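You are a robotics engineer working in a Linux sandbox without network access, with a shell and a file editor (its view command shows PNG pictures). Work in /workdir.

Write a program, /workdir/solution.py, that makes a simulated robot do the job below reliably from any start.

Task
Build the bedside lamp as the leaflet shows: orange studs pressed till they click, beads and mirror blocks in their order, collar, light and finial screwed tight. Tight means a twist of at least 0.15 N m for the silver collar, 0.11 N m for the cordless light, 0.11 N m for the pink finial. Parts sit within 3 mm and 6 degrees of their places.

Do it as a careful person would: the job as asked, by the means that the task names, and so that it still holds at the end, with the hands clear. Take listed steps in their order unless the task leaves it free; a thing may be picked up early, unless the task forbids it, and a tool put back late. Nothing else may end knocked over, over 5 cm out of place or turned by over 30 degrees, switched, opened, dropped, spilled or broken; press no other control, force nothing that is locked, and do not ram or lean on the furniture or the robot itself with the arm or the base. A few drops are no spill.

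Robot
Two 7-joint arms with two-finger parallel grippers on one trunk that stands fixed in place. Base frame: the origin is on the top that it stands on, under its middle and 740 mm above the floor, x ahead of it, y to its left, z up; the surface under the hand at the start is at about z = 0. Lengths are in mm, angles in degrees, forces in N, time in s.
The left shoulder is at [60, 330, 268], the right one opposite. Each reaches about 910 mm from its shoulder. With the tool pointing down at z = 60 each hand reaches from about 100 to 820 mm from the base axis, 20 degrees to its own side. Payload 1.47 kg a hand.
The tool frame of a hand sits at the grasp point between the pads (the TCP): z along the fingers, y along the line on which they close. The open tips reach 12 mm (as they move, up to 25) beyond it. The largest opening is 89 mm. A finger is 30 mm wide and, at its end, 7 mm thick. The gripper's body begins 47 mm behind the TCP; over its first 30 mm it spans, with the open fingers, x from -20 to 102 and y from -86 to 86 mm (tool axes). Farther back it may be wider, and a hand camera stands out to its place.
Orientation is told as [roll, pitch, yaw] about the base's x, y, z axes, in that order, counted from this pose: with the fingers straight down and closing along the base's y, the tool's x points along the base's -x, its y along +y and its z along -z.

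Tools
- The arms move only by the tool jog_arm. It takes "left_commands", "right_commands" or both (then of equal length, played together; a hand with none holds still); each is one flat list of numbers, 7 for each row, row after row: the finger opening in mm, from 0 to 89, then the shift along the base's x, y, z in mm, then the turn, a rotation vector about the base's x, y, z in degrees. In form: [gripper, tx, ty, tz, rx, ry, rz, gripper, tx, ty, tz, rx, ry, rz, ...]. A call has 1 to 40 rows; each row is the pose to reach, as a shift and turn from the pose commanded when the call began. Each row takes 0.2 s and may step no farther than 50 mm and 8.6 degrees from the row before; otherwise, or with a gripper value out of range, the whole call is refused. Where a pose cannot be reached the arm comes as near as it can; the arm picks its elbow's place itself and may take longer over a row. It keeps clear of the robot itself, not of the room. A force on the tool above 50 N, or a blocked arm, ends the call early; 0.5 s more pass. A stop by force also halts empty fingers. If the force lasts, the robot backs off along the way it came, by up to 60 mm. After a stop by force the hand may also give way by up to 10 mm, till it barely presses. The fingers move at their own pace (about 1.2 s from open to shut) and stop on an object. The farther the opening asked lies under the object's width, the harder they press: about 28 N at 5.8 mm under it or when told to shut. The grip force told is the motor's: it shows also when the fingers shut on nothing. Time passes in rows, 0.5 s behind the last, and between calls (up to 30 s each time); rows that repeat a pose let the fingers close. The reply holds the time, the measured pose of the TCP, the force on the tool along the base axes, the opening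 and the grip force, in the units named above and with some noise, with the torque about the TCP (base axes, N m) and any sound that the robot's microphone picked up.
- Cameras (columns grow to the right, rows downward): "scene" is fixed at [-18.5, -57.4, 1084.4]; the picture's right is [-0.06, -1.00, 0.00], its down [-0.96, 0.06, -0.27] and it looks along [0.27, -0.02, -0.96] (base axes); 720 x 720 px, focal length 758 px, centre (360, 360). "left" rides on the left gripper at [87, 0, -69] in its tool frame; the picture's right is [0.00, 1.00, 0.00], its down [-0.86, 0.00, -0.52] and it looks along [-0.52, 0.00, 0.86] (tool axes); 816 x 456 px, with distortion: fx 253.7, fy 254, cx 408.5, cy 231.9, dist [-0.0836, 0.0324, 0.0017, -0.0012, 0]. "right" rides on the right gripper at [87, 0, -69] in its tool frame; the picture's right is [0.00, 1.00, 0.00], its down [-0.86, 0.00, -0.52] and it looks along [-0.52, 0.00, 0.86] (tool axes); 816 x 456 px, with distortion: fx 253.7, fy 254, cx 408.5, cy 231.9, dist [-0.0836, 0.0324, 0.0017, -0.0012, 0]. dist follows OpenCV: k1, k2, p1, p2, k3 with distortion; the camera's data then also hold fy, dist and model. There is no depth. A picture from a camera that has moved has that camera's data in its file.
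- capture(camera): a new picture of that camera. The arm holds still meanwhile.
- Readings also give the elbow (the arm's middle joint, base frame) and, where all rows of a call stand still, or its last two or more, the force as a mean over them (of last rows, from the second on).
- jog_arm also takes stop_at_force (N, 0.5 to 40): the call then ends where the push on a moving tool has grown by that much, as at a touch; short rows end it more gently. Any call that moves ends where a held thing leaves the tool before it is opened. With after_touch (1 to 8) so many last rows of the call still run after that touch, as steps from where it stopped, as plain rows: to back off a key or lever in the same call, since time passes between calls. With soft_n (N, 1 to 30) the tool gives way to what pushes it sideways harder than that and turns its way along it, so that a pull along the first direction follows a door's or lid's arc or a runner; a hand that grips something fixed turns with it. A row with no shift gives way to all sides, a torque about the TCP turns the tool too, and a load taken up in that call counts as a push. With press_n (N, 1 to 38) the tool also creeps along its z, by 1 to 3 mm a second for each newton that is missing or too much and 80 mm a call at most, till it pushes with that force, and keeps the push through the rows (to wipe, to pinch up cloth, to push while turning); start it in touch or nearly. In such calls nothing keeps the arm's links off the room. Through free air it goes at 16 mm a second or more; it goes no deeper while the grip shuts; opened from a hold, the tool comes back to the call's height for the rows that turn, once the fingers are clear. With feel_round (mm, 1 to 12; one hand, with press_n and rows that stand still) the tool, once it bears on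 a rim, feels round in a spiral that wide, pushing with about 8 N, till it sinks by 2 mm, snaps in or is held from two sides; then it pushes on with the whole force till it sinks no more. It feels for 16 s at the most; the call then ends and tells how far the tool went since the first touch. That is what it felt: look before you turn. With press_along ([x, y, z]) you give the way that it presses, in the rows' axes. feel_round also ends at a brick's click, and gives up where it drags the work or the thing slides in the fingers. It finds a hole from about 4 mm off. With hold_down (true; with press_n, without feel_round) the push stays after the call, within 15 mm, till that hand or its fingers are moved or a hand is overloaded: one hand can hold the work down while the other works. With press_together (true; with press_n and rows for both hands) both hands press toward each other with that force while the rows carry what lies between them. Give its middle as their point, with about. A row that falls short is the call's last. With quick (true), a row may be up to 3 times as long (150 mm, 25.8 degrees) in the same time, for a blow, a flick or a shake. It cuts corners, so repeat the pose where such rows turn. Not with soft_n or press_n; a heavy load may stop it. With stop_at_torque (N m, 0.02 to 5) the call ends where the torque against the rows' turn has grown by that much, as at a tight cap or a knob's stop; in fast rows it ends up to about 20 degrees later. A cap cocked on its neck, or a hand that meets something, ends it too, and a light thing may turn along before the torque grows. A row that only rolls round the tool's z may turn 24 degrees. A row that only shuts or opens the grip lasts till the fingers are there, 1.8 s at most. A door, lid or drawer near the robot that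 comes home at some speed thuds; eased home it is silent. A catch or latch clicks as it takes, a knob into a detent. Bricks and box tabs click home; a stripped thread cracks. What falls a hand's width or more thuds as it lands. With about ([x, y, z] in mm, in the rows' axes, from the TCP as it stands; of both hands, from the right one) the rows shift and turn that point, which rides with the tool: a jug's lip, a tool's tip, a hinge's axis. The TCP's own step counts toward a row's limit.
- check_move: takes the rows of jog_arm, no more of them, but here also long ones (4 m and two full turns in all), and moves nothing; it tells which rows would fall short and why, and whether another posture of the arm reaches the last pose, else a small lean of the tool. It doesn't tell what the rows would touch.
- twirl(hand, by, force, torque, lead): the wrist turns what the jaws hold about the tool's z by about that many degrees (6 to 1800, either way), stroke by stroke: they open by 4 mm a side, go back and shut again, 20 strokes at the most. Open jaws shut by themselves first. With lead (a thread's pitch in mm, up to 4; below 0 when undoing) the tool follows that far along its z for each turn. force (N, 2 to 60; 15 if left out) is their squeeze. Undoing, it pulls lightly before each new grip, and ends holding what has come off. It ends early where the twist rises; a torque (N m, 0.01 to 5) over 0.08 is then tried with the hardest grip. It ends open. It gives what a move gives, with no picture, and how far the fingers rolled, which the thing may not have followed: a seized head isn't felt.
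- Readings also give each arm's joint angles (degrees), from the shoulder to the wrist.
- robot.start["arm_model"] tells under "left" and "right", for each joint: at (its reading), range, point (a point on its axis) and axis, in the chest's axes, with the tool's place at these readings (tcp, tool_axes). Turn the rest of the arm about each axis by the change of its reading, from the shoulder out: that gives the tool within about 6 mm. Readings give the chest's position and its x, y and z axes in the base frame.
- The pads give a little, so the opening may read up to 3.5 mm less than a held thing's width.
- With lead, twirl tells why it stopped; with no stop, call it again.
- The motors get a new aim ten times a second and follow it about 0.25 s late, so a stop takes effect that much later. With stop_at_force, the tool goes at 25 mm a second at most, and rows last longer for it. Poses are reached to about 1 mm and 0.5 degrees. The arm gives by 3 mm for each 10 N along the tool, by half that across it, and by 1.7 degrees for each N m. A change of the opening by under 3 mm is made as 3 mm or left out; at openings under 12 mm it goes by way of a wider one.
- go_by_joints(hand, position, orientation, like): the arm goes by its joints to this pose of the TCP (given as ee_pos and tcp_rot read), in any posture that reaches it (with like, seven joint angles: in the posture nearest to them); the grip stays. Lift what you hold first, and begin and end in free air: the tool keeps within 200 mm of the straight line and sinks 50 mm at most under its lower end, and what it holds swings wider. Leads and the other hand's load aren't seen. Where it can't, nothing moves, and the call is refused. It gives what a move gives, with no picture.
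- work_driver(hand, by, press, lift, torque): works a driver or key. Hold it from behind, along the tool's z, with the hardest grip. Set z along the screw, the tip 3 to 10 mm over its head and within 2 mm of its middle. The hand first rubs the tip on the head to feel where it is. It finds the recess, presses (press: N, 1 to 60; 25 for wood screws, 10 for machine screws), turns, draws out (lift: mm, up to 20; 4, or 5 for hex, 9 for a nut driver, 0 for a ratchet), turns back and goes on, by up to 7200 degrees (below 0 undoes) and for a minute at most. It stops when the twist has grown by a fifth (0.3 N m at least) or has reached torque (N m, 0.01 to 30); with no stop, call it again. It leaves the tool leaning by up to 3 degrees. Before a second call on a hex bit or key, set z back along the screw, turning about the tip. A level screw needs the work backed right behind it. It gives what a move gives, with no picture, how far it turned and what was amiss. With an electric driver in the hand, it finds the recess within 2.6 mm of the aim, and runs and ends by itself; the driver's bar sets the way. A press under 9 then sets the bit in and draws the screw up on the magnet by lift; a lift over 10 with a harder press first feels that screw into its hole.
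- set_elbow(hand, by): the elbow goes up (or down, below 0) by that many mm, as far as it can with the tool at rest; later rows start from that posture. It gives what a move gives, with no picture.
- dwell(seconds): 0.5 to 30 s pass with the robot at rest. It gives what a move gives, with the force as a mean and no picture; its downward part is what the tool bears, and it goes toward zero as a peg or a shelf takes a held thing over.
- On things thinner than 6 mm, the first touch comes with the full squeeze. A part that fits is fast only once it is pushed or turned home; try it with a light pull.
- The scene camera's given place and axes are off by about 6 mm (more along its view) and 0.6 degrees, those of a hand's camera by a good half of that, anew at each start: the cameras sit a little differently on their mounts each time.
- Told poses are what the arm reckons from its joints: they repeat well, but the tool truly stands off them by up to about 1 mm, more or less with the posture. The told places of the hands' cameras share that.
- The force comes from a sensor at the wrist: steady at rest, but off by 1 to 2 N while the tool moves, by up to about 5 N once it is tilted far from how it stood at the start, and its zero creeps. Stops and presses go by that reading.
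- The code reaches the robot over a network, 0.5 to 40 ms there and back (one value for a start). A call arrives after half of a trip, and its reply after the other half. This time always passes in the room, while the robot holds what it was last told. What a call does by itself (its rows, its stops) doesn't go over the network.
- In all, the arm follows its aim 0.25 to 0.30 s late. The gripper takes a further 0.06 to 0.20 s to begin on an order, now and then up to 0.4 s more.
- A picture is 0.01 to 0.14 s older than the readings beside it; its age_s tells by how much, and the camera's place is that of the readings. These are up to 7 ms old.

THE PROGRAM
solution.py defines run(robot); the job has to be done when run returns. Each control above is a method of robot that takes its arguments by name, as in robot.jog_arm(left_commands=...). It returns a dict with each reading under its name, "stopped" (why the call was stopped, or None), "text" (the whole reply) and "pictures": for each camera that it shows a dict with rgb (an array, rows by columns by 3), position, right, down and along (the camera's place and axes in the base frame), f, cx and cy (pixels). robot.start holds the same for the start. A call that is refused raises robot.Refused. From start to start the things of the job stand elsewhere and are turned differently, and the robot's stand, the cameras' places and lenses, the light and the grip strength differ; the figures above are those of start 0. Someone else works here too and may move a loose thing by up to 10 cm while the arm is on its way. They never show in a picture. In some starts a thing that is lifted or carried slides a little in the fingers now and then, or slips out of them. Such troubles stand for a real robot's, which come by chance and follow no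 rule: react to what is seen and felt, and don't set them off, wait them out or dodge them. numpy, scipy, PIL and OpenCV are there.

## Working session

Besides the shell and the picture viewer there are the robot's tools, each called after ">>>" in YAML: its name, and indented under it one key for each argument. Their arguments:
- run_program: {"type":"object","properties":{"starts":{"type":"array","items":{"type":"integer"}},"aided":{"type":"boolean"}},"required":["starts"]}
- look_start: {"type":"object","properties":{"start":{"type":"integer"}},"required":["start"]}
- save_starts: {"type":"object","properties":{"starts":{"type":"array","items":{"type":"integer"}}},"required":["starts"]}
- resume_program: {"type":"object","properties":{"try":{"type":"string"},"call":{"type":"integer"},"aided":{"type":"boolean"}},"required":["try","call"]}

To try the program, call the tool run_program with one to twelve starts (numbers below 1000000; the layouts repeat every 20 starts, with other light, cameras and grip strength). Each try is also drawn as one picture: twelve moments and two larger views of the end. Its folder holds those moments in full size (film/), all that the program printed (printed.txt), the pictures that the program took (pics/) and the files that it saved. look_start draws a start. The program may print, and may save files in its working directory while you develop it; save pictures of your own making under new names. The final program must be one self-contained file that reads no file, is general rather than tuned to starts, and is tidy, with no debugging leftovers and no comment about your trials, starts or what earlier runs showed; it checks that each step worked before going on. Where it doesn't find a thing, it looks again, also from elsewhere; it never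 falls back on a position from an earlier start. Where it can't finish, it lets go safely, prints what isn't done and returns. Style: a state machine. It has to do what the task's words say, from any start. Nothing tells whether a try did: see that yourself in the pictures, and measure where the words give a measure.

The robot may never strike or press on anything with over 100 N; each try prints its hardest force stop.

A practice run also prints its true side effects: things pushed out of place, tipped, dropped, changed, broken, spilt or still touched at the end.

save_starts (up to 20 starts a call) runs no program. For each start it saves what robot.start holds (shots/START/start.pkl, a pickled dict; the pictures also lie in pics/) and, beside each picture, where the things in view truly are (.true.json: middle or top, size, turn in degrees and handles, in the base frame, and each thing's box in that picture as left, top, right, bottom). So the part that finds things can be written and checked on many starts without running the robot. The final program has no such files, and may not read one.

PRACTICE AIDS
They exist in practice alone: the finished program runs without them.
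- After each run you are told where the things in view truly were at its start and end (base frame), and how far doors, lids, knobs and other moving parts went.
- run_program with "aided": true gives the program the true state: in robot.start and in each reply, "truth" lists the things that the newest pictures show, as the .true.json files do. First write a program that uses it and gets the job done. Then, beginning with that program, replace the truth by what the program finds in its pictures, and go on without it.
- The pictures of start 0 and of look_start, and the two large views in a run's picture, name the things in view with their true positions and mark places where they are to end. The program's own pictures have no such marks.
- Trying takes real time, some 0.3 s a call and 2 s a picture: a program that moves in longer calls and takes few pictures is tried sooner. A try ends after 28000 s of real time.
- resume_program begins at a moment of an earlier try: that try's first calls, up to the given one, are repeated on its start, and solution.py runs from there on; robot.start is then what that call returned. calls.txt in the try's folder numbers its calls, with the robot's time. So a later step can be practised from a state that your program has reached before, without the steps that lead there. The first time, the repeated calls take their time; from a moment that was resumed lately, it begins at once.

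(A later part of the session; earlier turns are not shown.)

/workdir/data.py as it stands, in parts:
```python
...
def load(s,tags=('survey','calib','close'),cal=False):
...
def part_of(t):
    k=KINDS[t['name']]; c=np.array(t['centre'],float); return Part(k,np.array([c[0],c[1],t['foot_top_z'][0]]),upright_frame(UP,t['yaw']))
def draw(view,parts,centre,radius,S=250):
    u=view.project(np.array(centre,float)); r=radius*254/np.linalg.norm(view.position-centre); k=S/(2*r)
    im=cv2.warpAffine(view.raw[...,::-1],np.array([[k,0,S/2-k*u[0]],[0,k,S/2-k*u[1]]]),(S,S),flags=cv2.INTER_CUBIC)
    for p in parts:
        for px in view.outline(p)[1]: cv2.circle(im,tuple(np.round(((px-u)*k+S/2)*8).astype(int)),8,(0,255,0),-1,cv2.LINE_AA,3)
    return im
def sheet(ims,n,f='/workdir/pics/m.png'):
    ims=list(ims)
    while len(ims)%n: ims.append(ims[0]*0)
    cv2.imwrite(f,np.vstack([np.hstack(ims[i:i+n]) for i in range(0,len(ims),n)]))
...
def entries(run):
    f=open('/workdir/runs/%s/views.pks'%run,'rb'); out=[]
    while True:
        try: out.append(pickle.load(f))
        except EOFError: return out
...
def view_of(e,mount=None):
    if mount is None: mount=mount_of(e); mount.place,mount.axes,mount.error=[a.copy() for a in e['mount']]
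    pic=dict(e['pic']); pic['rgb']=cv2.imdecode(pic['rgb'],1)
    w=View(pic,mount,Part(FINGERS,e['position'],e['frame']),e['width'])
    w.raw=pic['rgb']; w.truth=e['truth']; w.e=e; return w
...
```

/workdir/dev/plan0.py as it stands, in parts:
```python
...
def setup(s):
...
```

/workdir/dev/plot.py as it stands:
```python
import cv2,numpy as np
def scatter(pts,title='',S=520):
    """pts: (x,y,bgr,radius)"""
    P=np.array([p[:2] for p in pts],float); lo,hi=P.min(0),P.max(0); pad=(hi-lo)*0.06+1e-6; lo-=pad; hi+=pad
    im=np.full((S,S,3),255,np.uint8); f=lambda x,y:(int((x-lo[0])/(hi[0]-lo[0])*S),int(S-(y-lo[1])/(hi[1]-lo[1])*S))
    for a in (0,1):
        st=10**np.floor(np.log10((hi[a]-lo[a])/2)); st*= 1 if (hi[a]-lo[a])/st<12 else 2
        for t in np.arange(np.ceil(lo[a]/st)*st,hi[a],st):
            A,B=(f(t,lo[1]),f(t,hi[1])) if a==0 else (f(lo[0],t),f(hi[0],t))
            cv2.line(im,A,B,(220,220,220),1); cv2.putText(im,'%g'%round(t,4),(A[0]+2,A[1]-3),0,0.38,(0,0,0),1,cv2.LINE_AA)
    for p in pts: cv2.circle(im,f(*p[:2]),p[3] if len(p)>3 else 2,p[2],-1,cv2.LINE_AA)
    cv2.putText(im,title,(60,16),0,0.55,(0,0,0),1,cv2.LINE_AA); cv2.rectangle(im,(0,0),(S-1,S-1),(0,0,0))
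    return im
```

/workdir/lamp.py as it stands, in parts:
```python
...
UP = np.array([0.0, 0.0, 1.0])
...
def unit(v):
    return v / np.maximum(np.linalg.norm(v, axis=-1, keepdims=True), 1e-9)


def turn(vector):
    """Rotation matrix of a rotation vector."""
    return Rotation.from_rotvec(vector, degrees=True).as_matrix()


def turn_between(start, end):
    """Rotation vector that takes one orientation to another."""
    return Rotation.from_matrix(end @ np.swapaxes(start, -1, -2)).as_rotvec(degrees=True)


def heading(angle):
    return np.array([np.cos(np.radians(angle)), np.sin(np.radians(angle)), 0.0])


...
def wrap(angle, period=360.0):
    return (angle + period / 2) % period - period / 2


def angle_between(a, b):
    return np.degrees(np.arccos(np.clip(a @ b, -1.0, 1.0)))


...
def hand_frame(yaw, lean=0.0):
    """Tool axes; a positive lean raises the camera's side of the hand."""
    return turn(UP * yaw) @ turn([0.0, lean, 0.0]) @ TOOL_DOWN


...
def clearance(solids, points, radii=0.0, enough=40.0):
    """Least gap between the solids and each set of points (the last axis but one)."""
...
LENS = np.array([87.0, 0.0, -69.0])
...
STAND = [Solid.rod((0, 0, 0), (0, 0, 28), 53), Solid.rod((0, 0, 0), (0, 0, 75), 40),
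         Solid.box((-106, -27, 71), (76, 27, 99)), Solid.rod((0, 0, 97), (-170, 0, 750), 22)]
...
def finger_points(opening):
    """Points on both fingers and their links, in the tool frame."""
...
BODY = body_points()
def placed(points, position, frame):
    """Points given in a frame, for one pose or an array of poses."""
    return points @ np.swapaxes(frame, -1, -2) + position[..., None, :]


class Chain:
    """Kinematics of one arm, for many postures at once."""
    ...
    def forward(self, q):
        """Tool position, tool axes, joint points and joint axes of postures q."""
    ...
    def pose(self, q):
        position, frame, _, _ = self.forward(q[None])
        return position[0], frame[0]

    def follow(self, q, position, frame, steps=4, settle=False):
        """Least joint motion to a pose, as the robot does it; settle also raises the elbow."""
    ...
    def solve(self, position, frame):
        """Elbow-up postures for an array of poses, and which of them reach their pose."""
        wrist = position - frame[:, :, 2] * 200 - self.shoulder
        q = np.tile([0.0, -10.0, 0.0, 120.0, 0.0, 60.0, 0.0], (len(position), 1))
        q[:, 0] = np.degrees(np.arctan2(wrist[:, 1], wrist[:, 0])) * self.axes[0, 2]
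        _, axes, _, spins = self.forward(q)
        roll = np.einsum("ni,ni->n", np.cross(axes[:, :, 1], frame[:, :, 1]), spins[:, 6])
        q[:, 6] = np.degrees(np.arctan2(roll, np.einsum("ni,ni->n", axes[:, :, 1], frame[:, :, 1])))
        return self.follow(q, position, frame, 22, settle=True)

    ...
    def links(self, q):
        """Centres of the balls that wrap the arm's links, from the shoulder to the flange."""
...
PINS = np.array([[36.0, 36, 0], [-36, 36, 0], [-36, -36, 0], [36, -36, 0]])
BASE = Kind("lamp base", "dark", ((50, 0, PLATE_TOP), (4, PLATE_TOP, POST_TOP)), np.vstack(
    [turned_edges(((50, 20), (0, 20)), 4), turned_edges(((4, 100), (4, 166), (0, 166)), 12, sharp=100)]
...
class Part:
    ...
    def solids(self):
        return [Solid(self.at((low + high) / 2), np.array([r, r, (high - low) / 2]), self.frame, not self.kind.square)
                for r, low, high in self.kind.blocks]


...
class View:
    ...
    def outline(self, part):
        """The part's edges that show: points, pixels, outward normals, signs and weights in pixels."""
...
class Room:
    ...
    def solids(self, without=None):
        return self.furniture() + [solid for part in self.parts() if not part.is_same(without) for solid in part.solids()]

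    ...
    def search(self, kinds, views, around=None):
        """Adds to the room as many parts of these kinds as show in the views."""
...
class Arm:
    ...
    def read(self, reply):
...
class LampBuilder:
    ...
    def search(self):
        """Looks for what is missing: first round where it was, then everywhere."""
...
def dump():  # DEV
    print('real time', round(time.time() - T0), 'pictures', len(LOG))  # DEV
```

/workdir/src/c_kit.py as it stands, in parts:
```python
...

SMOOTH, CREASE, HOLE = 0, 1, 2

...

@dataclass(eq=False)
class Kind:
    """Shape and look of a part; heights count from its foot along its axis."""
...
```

```bash
cd /workdir; export OMP_NUM_THREADS=1 OPENBLAS_NUM_THREADS=1; cat > dev/orc1.py <<'E'
import sys; sys.path.insert(0,'/workdir'); sys.path.insert(0,'/workdir/dev')
from plan0 import *
import re
b=setup(0); arms={a.side:a for a in b.arms}
S=[]   # side, q, other q, width, label(0 free,1 body,2 other), boundary flag
for f in sorted(glob.glob('/workdir/runs/017*/oracle.pkl')):
    for r in pickle.load(open(f,'rb')):
        if r[0]!='check': continue
        _,side,q,oq,p,fr,shift,spin,w,text=r; arm=arms[side]
        m=re.search(r'\(row (\d+): (.*?); short by ([\d.]+)',text)
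        k=int(m[1]) if m else 41
        lab=0 if not m else 1 if "robot's body" in m[2] else 2 if 'other arm' in m[2] else 3
        q=q[None].copy(); Q=[]
        for i in range(1,min(k,40)+1):
            q,fine=arm.chain.follow(q,(p+shift*i/40)[None],(turn(spin*i/40)@fr)[None],2); Q.append(q[0])
        for i in list(range(0,k-2,4))+[k-2]*(1<k<41):
            if i<len(Q): S.append((side,Q[i],oq,w,0,i==k-2))
        if lab in (1,2) and k>1: S.append((side,Q[k-1],oq,w,lab,True))
pickle.dump(S,open('dev/oracle_samples.pkl','wb')); print(len(S),sum(s[4]==1 for s in S),sum(s[4]==2 for s in S))
E
python3 dev/orc1.py
cat > /tmp/a.py <<'E'
import sys; sys.path.insert(0,'/workdir'); sys.path.insert(0,'/workdir/dev')
from plan0 import *
from plot import scatter
b=setup(0); arms={a.side:a for a in b.arms}
S=pickle.load(open('dev/oracle_samples.pkl','rb'))
np.set_printoptions(precision=0,suppress=True,linewidth=200)
G=[]
for side,q,oq,w,lab,bd in S:
    arm=arms[side]; p,fr=arm.chain.pose(q); hand=placed(np.vstack([BODY,finger_points(w)]),p,fr)[None]; L=arm.chain.links(q[None])
    o=arm.other.solids(oq)
    g=[clearance(s,hand,enough=300.)[0] for s in (STAND,arm.chain.column,o[3:],o[:3])]+[clearance(s,L,Chain.LINK_RADII,enough=300.)[0] for s in (STAND,o[3:],o[:3])]+[clearance(arm.chain.column,L[:,7:],Chain.LINK_RADII[7:],enough=300.)[0]]
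    G.append(g)
G=np.array(G); lab=np.array([s[4] for s in S]); names=['hand-stand','hand-own','hand-ocol','hand-oarm','link-stand','link-ocol','link-oarm','link-own']
for i,n in enumerate(names):
    print(n,'free pct',np.percentile(G[lab==0,i],[0,0.2,1,5]))
    for l in (1,2):
        m=(lab==l)&(G.argmin(1)==i)
        if m.any(): print('      lab',l,m.sum(),np.percentile(G[m,i],[0,10,25,50,75,90,100]))
E
python3 /tmp/a.py
```

```text
15855 773 424
hand-stand free pct [-14.  -9.  -3.  16.]
      lab 1 190 [-16. -11.  -9.  -7.  -4.  -1.  21.]
      lab 2 5 [-6.  7. 27. 31. 41. 41. 41.]
hand-own free pct [-33. -27. -22.  -8.]
      lab 1 436 [-39. -31. -27. -23. -19. -13.  17.]
hand-ocol free pct [-22.  -2.  17.  47.]
      lab 1 10 [-14. -13.  -6.  -0.   5.  38. 139.]
      lab 2 271 [-24.   6.  23.  34.  44.  51.  58.]
hand-oarm free pct [-9.  6. 32. 57.]
      lab 2 73 [-16.  -9.  30.  40.  46.  49.  55.]
link-stand free pct [-74. -30.  -6.  30.]
      lab 1 70 [-60. -37. -28. -11.   1.   9.  25.]
      lab 2 7 [-43. -24. -10.  14.  28.  34.  35.]
link-ocol free pct [-52.  36.  57.  89.]
      lab 2 8 [ 1. 20. 38. 45. 49. 54. 56.]
link-oarm free pct [-4. 26. 43. 73.]
      lab 2 60 [-11.  15.  20.  34.  42.  47.  59.]
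link-own free pct [-82. -63. -42.  -5.]
      lab 1 67 [-71. -53. -44. -34. -26. -22. -10.]
```

```bash
cd /workdir; export OMP_NUM_THREADS=1 OPENBLAS_NUM_THREADS=1; cat > /tmp/a.py <<'E'
import sys; sys.path.insert(0,'/workdir'); sys.path.insert(0,'/workdir/dev')
from plan0 import *
from plot import scatter
b=setup(0); arms={a.side:a for a in b.arms}
S=pickle.load(open('dev/oracle_samples.pkl','rb'))
own=[];oth=[];st=[]
for side,q,oq,w,lab,bd in S:
    if lab: continue
    arm=arms[side]; p,fr=arm.chain.pose(q); hand=placed(np.vstack([BODY,finger_points(w)]),p,fr)
    d=hand-arm.chain.shoulder*[1,1,0]; own.append(d[np.hypot(d[:,0],d[:,1])<170]@turn(UP*-q[0]*(1 if arm.chain.axes[0,2]<0 else -1)))
    d=hand-arm.other.chain.shoulder*[1,1,0]; oth.append(d[np.hypot(d[:,0],d[:,1])<200])
    st.append(hand[np.hypot(hand[:,0],hand[:,1])<150])
own,oth,st=map(np.vstack,(own,oth,st))
def sc(a,b_,t): 
    k=np.unique(np.round(np.c_[a,b_]/2)*2,axis=0); return scatter([(x,y,(0,120,0),1) for x,y in k],t,420)
r=lambda P:np.hypot(P[:,0],P[:,1])
m=(own[:,2]>190)&(own[:,2]<330); m2=(st[:,2]>65)&(st[:,2]<105); m3=np.abs(st[:,1])<20
sheet([sc(r(own),own[:,2],'own r,z'),sc(own[m,0],own[m,1],'own j1 frame z190-330'),sc(r(oth),oth[:,2],'other r,z'),sc(r(st),st[:,2],'stand r,z'),sc(st[m2,0],st[m2,1],'stand z65-105'),sc(st[m3,0],st[m3,2],'stand x,z')],3)
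E
python3 /tmp/a.py
```

```text
(no output)
```

View /workdir/pics/m.png

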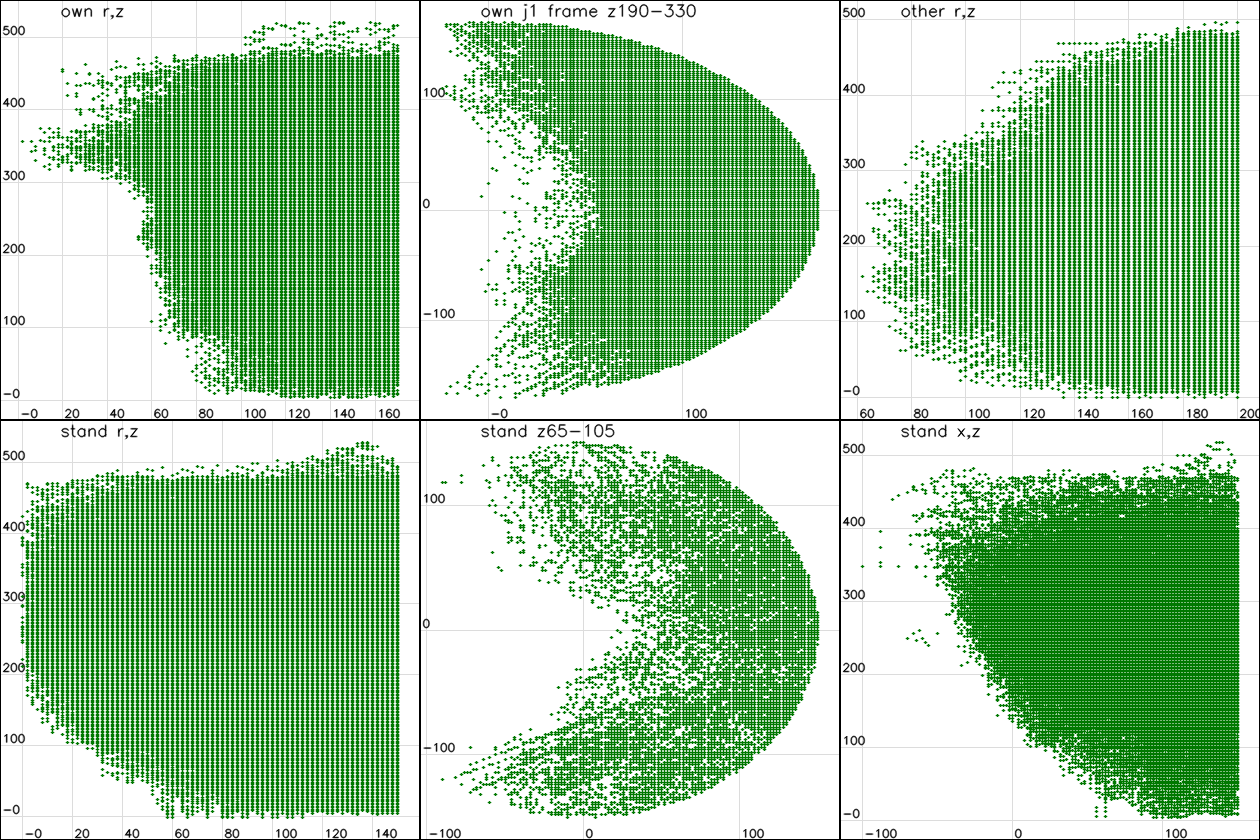

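```bash
cd /workdir; export OMP_NUM_THREADS=1 OPENBLAS_NUM_THREADS=1; cat > /tmp/a.py <<'E'
import sys; sys.path.insert(0,'/workdir'); sys.path.insert(0,'/workdir/dev')
from plan0 import *
from plot import scatter
b=setup(0); arms={a.side:a for a in b.arms}
S=pickle.load(open('dev/oracle_samples.pkl','rb'))
np.set_printoptions(precision=0,suppress=True,linewidth=200)
# for hand axis stations: min distance to other's column axis (z 0..268) and upper arm, free vs boundary
def seg(P,a,c):
    d=c-a; t=np.clip((P-a)@d/(d@d),0,1); return np.linalg.norm(P-a-t[...,None]*d,axis=-1)
st=np.array([25,0,-25,-50,-75,-100,-125,-150,-175,-200,-250])
rows=[]
for side,q,oq,w,lab,bd in S:
    if lab==1: continue
    arm=arms[side]; p,fr,pts,_=arm.chain.forward(q[None]); p,fr,P=p[0],fr[0],pts[0]
    O=arm.other.chain.forward(oq[None])[2][0]; sh=O[1]
    X=np.vstack([p+fr[:,2]*st[:,None],P[5],p+fr@LENS,p+fr@[0,60,-60],p+fr@[0,-60,-60],(P[5]+P[3])/2])
    rows.append((lab,seg(X,sh*[1,1,0],sh-UP*100),seg(X,sh-UP*100,sh),seg(X,sh,O[2]),seg(X,O[3],O[5])))
lab=np.array([r[0] for r in rows]); D=np.array([r[1:] for r in rows])
print('stations',st,'wrist lens kn kn fore')
for k,n in enumerate(('low col','up col','upper arm','forearm')):
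    print(n,'free min',D[lab==0,k].min(0)); print('    1%   ',np.percentile(D[lab==0,k],0.3,axis=0))
m=D[:,:3,:11].min((1,2))
print('axis dist free',np.percentile(m[lab==0],[0,.1,.5,1,2,5]),'boundary',np.percentile(m[lab==2],[0,10,25,50,75,90,97,100]))
E
python3 /tmp/a.py
```

```text
stations [  25    0  -25  -50  -75 -100 -125 -150 -175 -200 -250] wrist lens kn kn fore
low col free min [ 67.  87. 108. 129. 134. 134. 137. 144. 146. 148. 140.  76.  94. 105.  77. 223.]
    1%    [120. 133. 150. 164. 175. 183. 188. 195. 203. 213. 225. 245. 143. 139. 136. 357.]
up col free min [ 76.  94. 110. 129. 136. 134. 137. 144. 153. 152. 140.  89.  94. 102.  85. 219.]
    1%    [119. 133. 148. 161. 172. 177. 180. 185. 186. 190. 196. 213. 130. 132. 126. 316.]
upper arm free min [ 82.  98. 115. 125. 133. 134. 129. 126. 117. 108.  83. 117.  83. 111.  94. 214.]
    1%    [138. 146. 153. 158. 159. 156. 153. 145. 137. 127. 105. 166. 112. 126. 125. 250.]
forearm free min [266. 262. 244. 228. 213. 200. 189. 182. 176. 161. 140. 164. 196. 179. 239. 246.]
    1%    [311. 302. 292. 276. 260. 244. 230. 214. 197. 180. 151. 199. 223. 258. 260. 282.]
axis dist free [ 67.  91. 108. 118. 132. 157.] boundary [ 74. 109. 136. 157. 179. 197. 212. 235.]
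```

```bash
cd /workdir; export OMP_NUM_THREADS=1 OPENBLAS_NUM_THREADS=1; cat > /tmp/a.py <<'E'
import sys; sys.path.insert(0,'/workdir'); sys.path.insert(0,'/workdir/dev')
from plan0 import *
b=setup(0); arm=b.arms[0]; c=arm.chain
np.set_printoptions(precision=0,suppress=True,linewidth=200)
for j4 in (120,150,170,177,181):
    q=np.array([[0,0,0,j4,0,0,0.]]); P=c.forward(q)[2][0]; print(j4,np.linalg.norm(P[5]-P[1]),P[5]-P[1])
def solve(position,frame,j5):
    q=np.tile([0,-10,0,150,j5,-40 if abs(j5)>90 else 60,0.],(len(position),1)); q[:,6]=0
    _, axes, _, spins = c.forward(q)
    roll = np.einsum("ni,ni->n", np.cross(axes[:, :, 1], frame[:, :, 1]), spins[:, 6])
    q[:, 6] = np.degrees(np.arctan2(roll, np.einsum("ni,ni->n", axes[:, :, 1], frame[:, :, 1])))
    for it in range(40):
        at, axes, points, spins = c.forward(q)
        error = np.c_[(position - at) / 300, np.radians(turn_between(axes, frame))]
        J = np.concatenate([np.cross(spins, at[:, None] - points) / 300, spins], 2); F=np.swapaxes(J,1,2)
        I=J@np.linalg.inv(F@J+1e-4*np.eye(6)); mv=(I@error[...,None])[...,0]
        if it<35:
            wish=np.radians(-(q-[0,0,0,0,j5,0,0])*[0,0,0.05,0,0.4,0,0])[...,None]; mv+=(wish-I@(F@wish))[...,0]
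        q+=np.degrees(mv*np.minimum(1,0.5/(np.abs(mv).max(1,keepdims=True)+1e-9))); q[:,6]=wrap(q[:,6])
    return q,np.abs(error).max(1)<0.004
for j5 in (0,90,130,160):
  print('j5',j5)
  for r in (110,140,170,200,230,260,290):
    p=np.array([[60+r,330,30.]]); fr=hand_frame(180)[None]
    q,f=solve(p,fr,j5); q2=q.copy()
    for z in range(50,240,20): q2,f2=c.follow(q2,p*[1,1,0]+UP*z,fr,3)
    print('  ',r,f[0],q[0],q2[0])
E
python3 /tmp/a.py
```

```text
120 431.4813376777586 [388.  -0. 189.]
150 293.0400999271989 [291.  -0.  35.]
170 190.85209080488997 [188.  -0. -31.]
177 154.55243543150493 [148.  -0. -45.]
181 134.05438627536458 [124.  -0. -51.]
j5 0
   110 False [   0. -118.    1.  204.    1.   94.   -0.] [  -1. -276.   -1.  240.   -2.  216.   -3.]
   140 True [  0. -71.  -0. 197.   0.  54.   0.] [  0. -77.  -0. 165.   0.  93.   0.]
   170 True [  0. -43.  -0. 189.   0.  34.   0.] [  0. -68.  -0. 163.  -0.  86.   0.]
   200 True [  0. -29.  -0. 183.   0.  26.   0.] [  0. -60.  -0. 160.  -0.  80.   0.]
   230 True [  0. -20.  -0. 177.   0.  23.   0.] [  0. -52.  -0. 157.  -0.  75.   0.]
   260 True [  0. -13.  -0. 171.   0.  22.   0.] [  0. -44.  -0. 153.  -0.  71.   0.]
   290 True [  0.  -8.  -0. 166.   0.  22.   0.] [  0. -37.  -0. 149.  -0.  68.   0.]
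j5 90
   110 False [  14. -113.   53.  205.   52.   97.   -2.] [ 134. -102.  172.  248.  141.  167.   97.]
   140 True [-17. -85.  76. 192.  77.  82. -29.] [-54. -90.  26. 162.  27. 107. -46.]
   170 True [-37. -70.  75. 183.  76.  70. -40.] [-52. -82.  30. 160.  30. 100. -42.]
   200 True [-50. -64.  78. 177.  76.  65. -46.] [-55. -77.  34. 157.  34.  96. -42.]
   230 True [-60. -63.  82. 170.  77.  64. -49.] [-60. -73.  40. 153.  38.  94. -43.]
   260 True [-69. -65.  86. 164.  78.  67. -52.] [-66. -70.  45. 149.  42.  93. -45.]
   290 True [-76. -68.  88. 158.  80.  71. -53.] [-73. -69.  50. 144.  46.  93. -47.]
j5 130
   110 True [  70.  -27.  -47.  176.  138.  -30. -115.] [  65.  -57.  -25.  155.  159.  -79. -125.]
   140 True [  76.  -22.  -58.  170.  139.  -28. -122.] [  66.  -51.  -31.  151.  156.  -77. -129.]
   170 True [  33.   -2.  -32.  159.  177.  -23. -175.] [  31.  -32.  -19.  144.  169.  -67. -161.]
   200 True [ -20.    3.   21.  153.  178.  -24. -177.] [ -21.  -24.   15.  139.  187.  -64. -190.]
   230 True [ -53.   12.   61.  149.  156.  -27. -151.] [ -65.  -29.   46.  135.  202.  -68. -212.]
   260 True [ -53.   20.   63.  144.  145.  -32. -139.] [-113.   22.  127.  129.  161.  -66. -155.]
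   290 True [ -48.   25.   59.  138.  141.  -35. -138.] [-103.   16.  115.  123.  164.  -65. -160.]
j5 160
   110 True [  29.  -15.  -21.  171.  167.  -23. -159.] [  27.  -46.  -12.  153.  171.  -72. -158.]
   140 True [  27.   -8.  -23.  165.  172.  -22. -168.] [  24.  -38.  -13.  149.  171.  -69. -163.]
   170 True [  11.   -2.  -11.  159.  179.  -23. -179.] [  11.  -30.   -7.  144.  176.  -66. -174.]
   200 True [  -8.    3.    9.  153.  179.  -24. -179.] [  -9.  -23.    6.  139.  183.  -64. -184.]
   230 True [ -19.    7.   21.  147.  174.  -26. -172.] [ -23.  -18.   18.  134.  186.  -63. -189.]
   260 True [ -21.   12.   25.  141.  169.  -28. -167.] [ -28.  -12.   24.  128.  186.  -63. -187.]
   290 True [ -20.   17.   24.  135.  167.  -30. -165.] [ -29.   -6.   27.  122.  183.  -63. -184.]
```

```bash
cd /workdir
for f in runs/016_start*/trace.txt; do grep -B9 -A2 "press_n': 34, 'feel" $f | grep "lamp #\|in hand\|feel\|left \|stop_at_force': 5" | tail -n +1 | sed -E "s/ +/ /g; s/row 5 \(.* hand\): //; s/; the commanded.*one//; s/true tilt.*//; s/tilt 0 yaw//; s/orange //; s/lamp base//" | cut -c1-230 | sed "s/^/${f:14:2}/"; done | head -90
```

```text
20 in hand #22 stud score 0.74 -> 0.75 seen [-0.5 -0. ] true [0.3 0.6 0.2] tilt (0, 0)
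20 lamp #22  [393.9 -53.8 10. ]  44 score 0.54 [ 1. -0.4 0. ] err [ 1.9 -0.8 0.5] 
20 in hand #23 stud score 0.74 -> 0.75 seen [-0.9 -0. ] true [-0.1 -0. 0.4] tilt (0, 0)
20 lamp #23  [393.4 -53.4 10. ]  44 score 0.46 [-0.5 0.4 0. ] err [ 1.4 -0.4 0.5] 
20 . r jog_a {'stop_at_force': 5} [393.8 -1.4 69.2] [ 0 0 119] F [0 0 1] w 16.8 row 10 (right hand): the force on the tool changed by as much as was asked; the commanded pose now lies on the row's li 
20 left 8.7
20 . r jog_a {'press_n': 34, 'feel_round': 3} [391.7 -0.5 59.8] [ 0 0 120] F [1 0 0] w 16.3 it sank and bears again, or is held from two sides snap [' [-2.2, 0.5, -9.5]']
20 left -0.7
20 in hand #31 stud score 0.58 -> 0.83 seen [-0.5 -0.1] true [ 0.4 -0.1 -0.1] tilt (0, 0)
20 lamp #31  [393.6 -54. 10. ]  44 score 0.55 [ 0.2 -0.4 0. ] err [ 1.6 -1. 0.5] 
20 in hand #32 stud score 0.58 -> 0.84 seen [-0.6 -0. ] true [ 0.4 0.3 -0.4] tilt (0, 0)
20 lamp #32  [393.2 -53.7 10. ]  44 score 0.48 [-0.3 0.3 0. ] err [ 1.2 -0.7 0.5] 
20 . r jog_a {'stop_at_force': 5} [342.9 -53.5 69.8] [ 0 0 154] F [0 0 0] w 17.6 row 10 (right hand): the force on the tool changed by as much as was asked; the commanded pose now lies on the row's li 
20 left 8.9
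20 . r jog_a {'press_n': 34, 'feel_round': 3} [341.1 -52.4 58.7] [ 0 0 154] F [ 1 1 -2] w 16.3 it sank and bears again, or is held from two sides snap [' [-2.0, 0.8, -11.0]']
20 left -2.2
22 in hand #51 stud score 0.19 -> 0.51 seen [ 0.9 -1. ] true [ 1.4 -0.5 0.3] tilt (1, 0)
22 lamp #51  [397.3 -31.4 10. ]  59 score 0.41 [0.2 0.2 0. ] err [ 0.3 -0.4 0.5] 
22 in hand #52 stud score 0.19 -> 0.60 seen [ 1.9 -1. ] true [ 1.2 -0.6 0.4] tilt (1, 0)
22 lamp #52  [400.7 -33.6 10. ]  59 score 0.27 [ 3.5 -2.2 -0. ] err [ 3.7 -2.6 0.5] 
22 . r jog_a {'stop_at_force': 5} [454.2 -22.9 69.3] [ 0 0 -16] F [1 0 0] w 16.8 row 10 (right hand): the force on the tool changed by as much as was asked; the commanded pose now lies on the row's li 
22 left 9.2
22 . r jog_a {'press_n': 34, 'feel_round': 3} [452.6 -19.8 60. ] [ 0 1 -15] F [ 1 1 -2] w 16.3 it sank and bears again, or is held from two sides snap [' [-2.0, 2.8, -9.2]']
22 left -0.0
23 in hand #44 stud score 0.61 -> 0.66 seen [-0.4 0.2] true [ 0.6 0.7 -0. ] tilt (0, 0)
23 lamp #44  [396.1 17.5 10. ]  11 score 0.42 [ 0.4 -2.4 0. ] err [ 3.1 -0.5 0.5] 
23 in hand #45 stud score 0.61 -> 0.73 seen [-0.5 0.1] true [ 0.3 0.5 -0.2] tilt (0, 0)
23 lamp #45  [393.8 18.1 10. ]  11 score 0.48 [-2.3 0.6 0. ] err [0.8 0.1 0.5] 
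23 . r jog_a {'stop_at_force': 5} [365.3 -24.2 67.8] [ 0 0 -149] F [-1 0 0] w 16.8 row 11 (right hand): the force on the tool changed by as much as was asked; the commanded pose now lies on the row's li 
23 left 6.8
23 . r jog_a {'press_n': 34, 'feel_round': 3} [364.7 -25. 61.2] [ 0 2 -149] F [0 0 0] w 16.5 it sank and bears again, or is held from two sides [' [-0.4, -0.7, -0.7]']
23 left 0.2
27 in hand #30 stud score 0.51 -> 0.66 seen [-0.7 0.2] true [-0.1 0.4 -0.1] tilt (0, 0)
27 lamp #30  [379.3 76.4 10. ]  33 score 0.44 [ 1.4 -1.7 0. ] err [ 1.3 -1.6 0.5] 
27 in hand #31 stud score 0.51 -> 0.75 seen [-0.8 0.4] true [ 0.5 -0. -0.3] tilt (0, 0)
27 lamp #31  [377.9 78.1 10. ]  33 score 0.46 [-1.3 1.7 0. ] err [-0.1 0.1 0.5] 
27 . l jog_a {'stop_at_force': 5} [327.8 88.1 68.1] [ 0 0 144] F [0 0 1] w 17.7 row 11 (left hand): the force on the tool changed by as much as was asked; the commanded pose now lies on the row's lin 
27 left 7.4
27 . l jog_a {'press_n': 34, 'feel_round': 3} [328. 87.5 57.7] [ -1 1 144] F [-1 0 1] w 17.7 it sank and bears again, or is held from two sides [' [-0.1, -0.5, -4.2]']
27 left -3.0
27 in hand #54 stud score 0.45 -> 0.65 seen [-2. -0.2] true [ 0.3 0.2 -1.4] tilt (1, 1)
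27 lamp #54  [379.8 80.1 10. ]  36 score 0.40 [-0.6 2.7 0. ] err [0.8 2.1 0.5] 
27 in hand #55 stud score 0.45 -> 0.58 seen [-2.1 0.5] true [ 0.6 0.2 -2.1] tilt (0, 0)
27 lamp #55  [379.3 79.9 10. ]  36 score 0.35 [-0.5 -0.2 -0. ] err [0.3 1.9 0.5] 
27 . l jog_a {'stop_at_force': 5} [430.3 71.1 67.3] [ 0 0 131] F [0 0 1] w 16.8 row 12 (left hand): the force on the tool changed by as much as was asked; the commanded pose now lies on the row's lin 
27 left 7.1
27 . l jog_a {'press_n': 34, 'feel_round': 3} [429.8 68.5 58.2] [ 0 0 131] F [0 0 1] w 16.3 it sank and bears again, or is held from two sides snap [' [-0.8, -2.1, -9.1]']
27 left -2.0
30 in hand #56 stud score 0.59 -> 0.67 seen [-0.3 0.4] true [ 0.5 -0. -0. ] tilt (0, 0)
30 lamp #56  [268.5 36.8 10. ]  70 score 0.47 [-0.6 0.3 0. ] err [-0.5 0.8 0.5] 
30 in hand #57 stud score 0.59 -> 0.64 seen [-0.5 0.3] true [0.4 0.8 0.2] tilt (0, 0)
30 lamp #57  [268.4 35.1 10. ]  70 score 0.49 [-0.1 -1.7 0. ] err [-0.6 -0.9 0.5] 
30 . l jog_a {'stop_at_force': 5} [246.2 80.9 69.2] [ 0 0 90] F [0 0 0] w 17.6 row 9 (left hand): the force on the tool changed by as much as was asked; the commanded pose now lies on the row's line 
30 left 8.8
30 . l jog_a {'press_n': 34, 'feel_round': 3} [246.9 82.7 57. ] [ 0 0 90] F [-2 2 4] w 16.7 it sank and bears again, or is held from two sides [' [0.6, 2.0, -12.0]']
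30 left -3.4
31 in hand #49 stud score 0.50 -> 0.64 seen [-0.4 -0.4] true [ 1.3 -0.9 0.5] tilt (0, 0)
31 lamp #49  [315.2 32.9 10. ]  -2 score 0.53 [0.6 0.9 0. ] err [0.2 0.9 0.5] 
31 in hand #50 stud score 0.50 -> 0.67 seen [ 1.1 -0.3] true [ 1.1 -0.5 0.5] tilt (0, 0)
31 lamp #50  [318.7 32.3 10. ]  -2 score 0.56 [ 3.5 -0.6 0. ] err [3.7 0.3 0.5] 
31 . r jog_a {'stop_at_force': 5} [277.4 -2.1 70. ] [0 0 3] F [0 0 1] w 16.7 row 11 (right hand): the force on the tool changed by as much as was asked; the commanded pose now lies on the row's li 
31 left 9.1
31 . r jog_a {'press_n': 34, 'feel_round': 3} [273.7 -2.6 57. ] [ 0 -1 2] F [1 0 1] w 16.3 it sank and bears again, or is held from two sides snap [' [-3.6, -0.5, -12.6]']
31 left -3.8
31 in hand #76 stud score 0.61 -> 0.78 seen [-0.2 0.3] true [ 0.2 -0.8 -0. ] tilt (0, 0)
31 lamp #76  [315.3 32.6 10. ]  -2 score 0.52 [-3.3 -0.2 0. ] err [0.3 0.6 0.5] 
31 in hand #77 stud score 0.61 -> 0.79 seen [-0.1 0.4] true [ 0.2 -0.5 -0. ] tilt (0, 0)
31 lamp #77  [315.4 31.1 10. ]  0 score 0.44 [ 0.1 -1.5 0. ] err [ 0.4 -0.9 0.5] 
31 . r jog_a {'stop_at_force': 5} [350.8 -5.6 68.2] [ 0 0 -72] F [0 0 0] w 16.7 row 10 (right hand): the force on the tool changed by as much as was asked; the commanded pose now lies on the row's li 
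31 left 7.6
31 . r jog_a {'press_n': 34, 'feel_round': 3} [349.7 -6. 59.7] [ 1 0 -72] F [0 0 0] w 16.7 it sank and bears again, or is held from two sides snap [' [-1.0, -0.2, -1.8]']
31 left -0.9
34 in hand #36 stud score 0.68 -> 0.59 seen [-0.4 0.4] true [ 0.6 0.4 -0.1] tilt (0, 0)
34 lamp #36  [423.3 98. 10. ]  65 score 0.40 [ 0.3 -0.3 0. ] err [-0.7 -1. 0.5] 
34 in hand #37 stud score 0.68 -> 0.56 seen [-0.7 0.4] true [0.2 1. 0.2] tilt (0, 0)
34 lamp #37  [423.8 99.9 10. ]  66 score 0.33 [0.4 1.9 0. ] err [-0.2 0.9 0.5] 
34 . r jog_a {'stop_at_force': 5} [441.8 52.1 68.5] [ 0 0 -94] F [0 0 0] w 17.5 row 11 (right hand): the force on the tool changed by as much as was asked; the commanded pose now lies on the row's li 
34 left 7.9
34 . r jog_a {'press_n': 34, 'feel_round': 3} [440.6 51.2 58.9] [ 0 1 -94] F [-1 1 -1] w 17.5 it sank and bears again, or is held from two sides snap [' [-1.3, -0.9, -9.5]']
34 left -1.7
34 in hand #43 stud score 0.65 -> 0.42 seen [-0.7 1. ] true [ 0.5 -0.5 0.1] tilt (0, 0)
34 lamp #43  [423.1 100. 10. ]  65 score 0.37 [0.1 1.9 0. ] err [0.1 1. 0.5] 
34 in hand #44 stud score 0.65 -> 0.51 seen [-1. -0.2] true [ 0.7 -0.3 0.3] tilt (0, 0)
34 lamp #44  [423.5 99.8 10. ]  65 score 0.42 [ 0.4 -0.3 -0. ] err [0.5 0.8 0.5] 
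34 . l jog_a {'stop_at_force': 5} [471.6 117.3 68.4] [ 0 0 45] F [ 0 0 -1] w 17.3 row 11 (left hand): the force on the tool changed by as much as was asked; the commanded pose now lies on the row's lin 
34 left 7.6
34 . l jog_a {'press_n': 34, 'feel_round': 3} [470.9 117.3 57.9] [ 0 -2 45] F [-1 2 1] w 16.3 it sank and bears again, or is held from two sides snap [' [-0.7, 0.3, -4.2]']
34 left -2.9
37 in hand #22 stud score 0.65 -> 0.74 seen [-0.7 -0.1] true [ 0.5 -0.3 -0. ] tilt (0, 0)
37 lamp #22  [440.1 50.1 10. ]  19 score 0.48 [ 2. -0.7 0. ] err [ 2.1 -0.9 0.5] 
```

```bash
cd /workdir; export OMP_NUM_THREADS=1 OPENBLAS_NUM_THREADS=1; cat > dev/extract.py <<'E'
import sys; sys.path.insert(0,'/workdir')
from data import *
import os
# keeps the views taken at the lamp, per run
for d in sorted(glob.glob('/workdir/runs/%s*/views.pks'%sys.argv[1])):
    run=d.split('/')[-2]; E=entries(run); out=[]
    for i,e in enumerate(E):
        e['n']=i; e['run']=run
        if e['base'] and np.hypot(*(e['position']-e['base'][1])[:2])<110: out.append(e)
    pickle.dump(out,open('/workdir/runs/%s/lampviews.pkl'%run,'wb')); print(run,len(E),len(out),sum(e['tag']=='carry' for e in out))
E
python3 dev/extract.py 016
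cat > /tmp/a.py <<'E'
import sys; sys.path.insert(0,'/workdir')
from data import *
ims=[]
for run,ns in (('016_start22',(51,52)),('016_start31',(49,50)),('016_start23',(44,45)),('016_start37',(21,22)),('016_start27',(30,31)),('016_start34',(36,37))):
    for e in pickle.load(open('runs/%s/lampviews.pkl'%run,'rb')):
        if e['n'] not in ns: continue
        v=view_of(e); t=[t for t in v.truth if t['name']=='lamp base'][0]
        p=part_of(t); p.foot[2]=10
        im=draw(v,[],p.foot+UP*25,85,S=330); ims.append(im)
sheet(ims,4)
E
python3 /tmp/a.py
```

```text
016_start20 126 45 12
016_start21 91 27 6
016_start22 102 28 10
016_start23 79 15 6
016_start27 253 138 13
016_start30 206 46 14
016_start31 127 32 10
016_start32 371 155 14
016_start33 105 28 6
016_start34 257 108 17
016_start37 85 21 6
016_start38 320 168 15
```

View /workdir/pics/m.png

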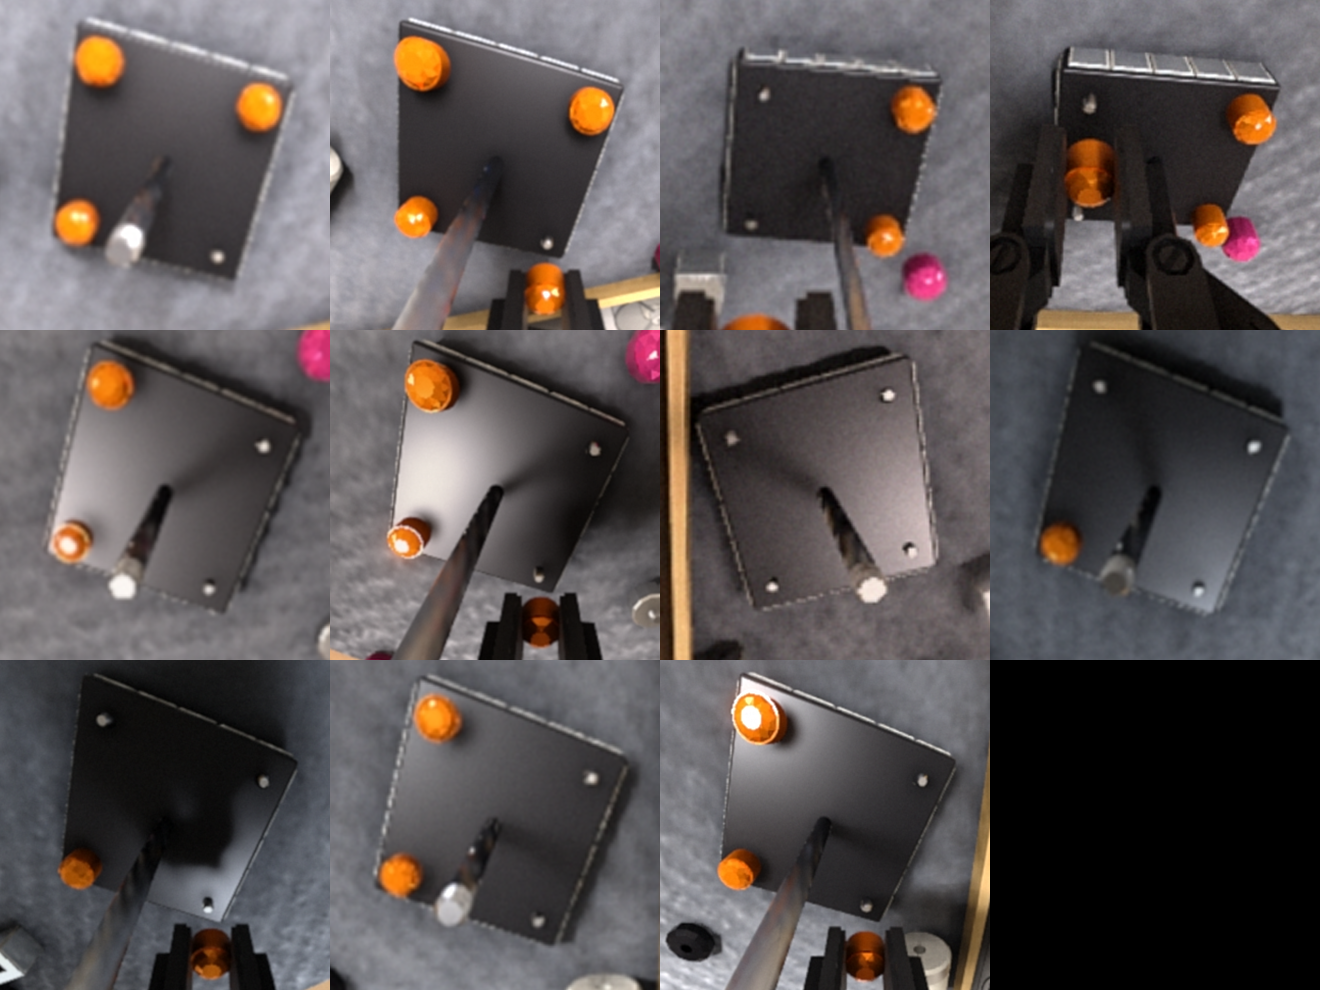

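```bash
cd /workdir; export OMP_NUM_THREADS=1 OPENBLAS_NUM_THREADS=1; cp -r src src_v2; python3 - <<'E'
import re
p='/workdir/src/c_kit.py'; s=open(p).read()
a=s.index('SMOOTH, CREASE, HOLE'); b=s.index('@dataclass(eq=False)\nclass Kind')
s=s[:a]+'''PLAIN, BRIGHT, DARK = np.zeros(3), np.array([1.0, 0, 0]), np.array([-1.0, 0, 0])
TINTS = {"orange": [0, 1, 0], "blue": [0, -1, 0], "pink": [0, 0, 1], "black": DARK}


def edge(point, along, one, other, crease=True, weight=1.0, tint=PLAIN):
    """A sample of an edge: its middle, the stretch it stands for and the normals of its two faces.

    An edge that is no crease shows only as part of the outline. The tint tells how the part differs
    there from what lies behind it.
    """
    return np.array([point, along, one, other, [crease, weight, 0], tint], float)


def turned_edges(profile, sides=36, sharp=50.0, weight=1.0, tint=PLAIN):
    """Edge samples of a turned or square piece, given as (radius, height) from its foot up."""
    profile = np.array(profile, float)
    slopes = unit(np.diff(profile, axis=0))
    outward = np.c_[slopes[:, 1], -slopes[:, 0]]
    half = 180.0 / sides
    corner = 1 / np.cos(np.radians(half)) if sides == 4 else 1.0
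    rows = []

    def add(a, b, *looks):
        count = int(np.ceil(np.linalg.norm(b - a) / 4))
        rows.extend(edge(a + (b - a) * (i + 0.5) / count, (b - a) / count, *looks) for i in range(count))

    for angle in np.arange(sides) * 2 * half:
        left, right = ([heading(angle + side) * r * corner + UP * z for r, z in profile] for side in (-half, half))
        faces, following = ([heading(angle + side) * r + UP * z for r, z in outward] for side in (0, 2 * half))
        for i in range(len(profile)):
            below, above = faces[max(i - 1, 0)], faces[min(i, len(faces) - 1)]
            if below is above and abs(below[2]) == 1 and profile[i, 0] < 5:
                add(*(left[i], right[i])[::int(below[2])], below, above, True, 2 * weight, BRIGHT)
            else:
                add(left[i], right[i], below, above, below is above or angle_between(below, above) > sharp, weight, tint)
            if i and profile[i, 1] > profile[i - 1, 1]:
                add(right[i - 1], right[i], below, following[i - 1], False, weight, tint)
    return np.array(rows)


def moved_edges(edges, position, frame=np.eye(3)):
    edges = np.concatenate([edges[:, :4] @ frame.T, edges[:, 4:]], 1)
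    edges[:, 0] += position
    return edges


def spoke_edges(inner, outer, height, width):
    return np.array([edge(heading(angle) * r + heading(angle + 90) * side + UP * height, heading(angle) * 4, UP, UP)
                     for angle in (0, 120, 240) for r in np.arange(inner, outer, 4) for side in (-width / 2, width / 2)])


def finger_edges():
    """The outline of the fully open fingers as their camera sees it, in the tool frame."""
    x, y, z = np.eye(3)
    lines = (((14, 52.5, -2), (14, 52.5, 9), x, y), ((14, 53.5, -22), (14, 53.5, -10), x, y),
             ((14, 47.5, 11.35), (14, 51.5, 11.35), x, z), ((-10, 44.4, 10.2), (9, 44.4, 10.2), -y, z),
             ((-14.4, 44.4, -12), (-14.4, 44.4, 6), -y, -x))
    one = np.array([edge(point, np.subtract(b, a) / 4, face, other, tint=DARK)
                    for a, b, face, other in lines for point in np.linspace(a, b, 4)])
    return np.vstack([one, moved_edges(one, 0, np.diag([1, -1, 1]))])


'''+s[b:]
open(p,'w').write(s)
E
grep -n "signs\|hole\|HOLE\|SMOOTH\|TINTS" src/*.py
```

```text
src/c_kit.py:6:TINTS = {"orange": [0, 1, 0], "blue": [0, -1, 0], "pink": [0, 0, 1], "black": DARK}
src/d_vision.py:5:TINTS = {"orange": [0, 1, 0], "blue": [0, -1, 0], "pink": [0, 0, 1], "black": [-1, 0, 0]}
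src/d_vision.py:74:    def contrast(self, pixels, normals, signs):
src/d_vision.py:75:        """How strongly the picture changes across these places; with signs, in that way only."""
src/d_vision.py:77:        return np.where(signs.any(-1), np.maximum((step * signs).sum(-1), 0), np.sqrt((step * step).sum(-1)))
src/d_vision.py:80:        """The part's edges that show: points, pixels, outward normals, signs and weights in pixels."""
src/d_vision.py:84:        shown = (one != other) | (one & (edges[:, 4, 0] != SMOOTH))
src/d_vision.py:87:        hole = edges[:, 4, 0] == HOLE
src/d_vision.py:93:        signs = np.outer(rim, TINTS.get(part.kind.colour, [0, 0, 0])) + np.outer(hole, [1, 0, 0])
src/d_vision.py:94:        return points, pixels, normals, signs, np.linalg.norm(ahead - pixels, axis=1) * (1 + hole)
src/d_vision.py:108:    points, pixels, normals, signs, lengths = view.outline(part)
src/d_vision.py:112:    across = view.contrast(pixels[:, None] + normals[:, None] * offsets[:, None], normals[:, None], signs[:, None])
src/d_vision.py:125:    found, whole = 0.0, 1e-6
src/d_vision.py:129:        whole += lengths.sum()
src/d_vision.py:130:    part.score, part.evidence = found / whole, found - 0.25 * whole
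src/d_vision.py:179:    found, whole = np.zeros(len(shifts)), 1e-6
src/d_vision.py:181:        points, pixels, normals, signs, lengths = view.outline(part)
src/d_vision.py:184:            found += firmness(view.contrast(pixels + np.tensordot(shifts, moves, 1), normals, signs)) @ lengths
src/d_vision.py:185:            whole += lengths.sum()
src/d_vision.py:186:    part.foot, part.evidence = part.foot + shifts[found.argmax()], found.max() - 0.25 * whole
src/e_room.py:166:        for part in sorted(found, key=lambda part: (part.kind.colour not in TINTS, -part.score)):
src/h_builder.py:90:        """Pictures of the whole mat and what lies round it."""
```

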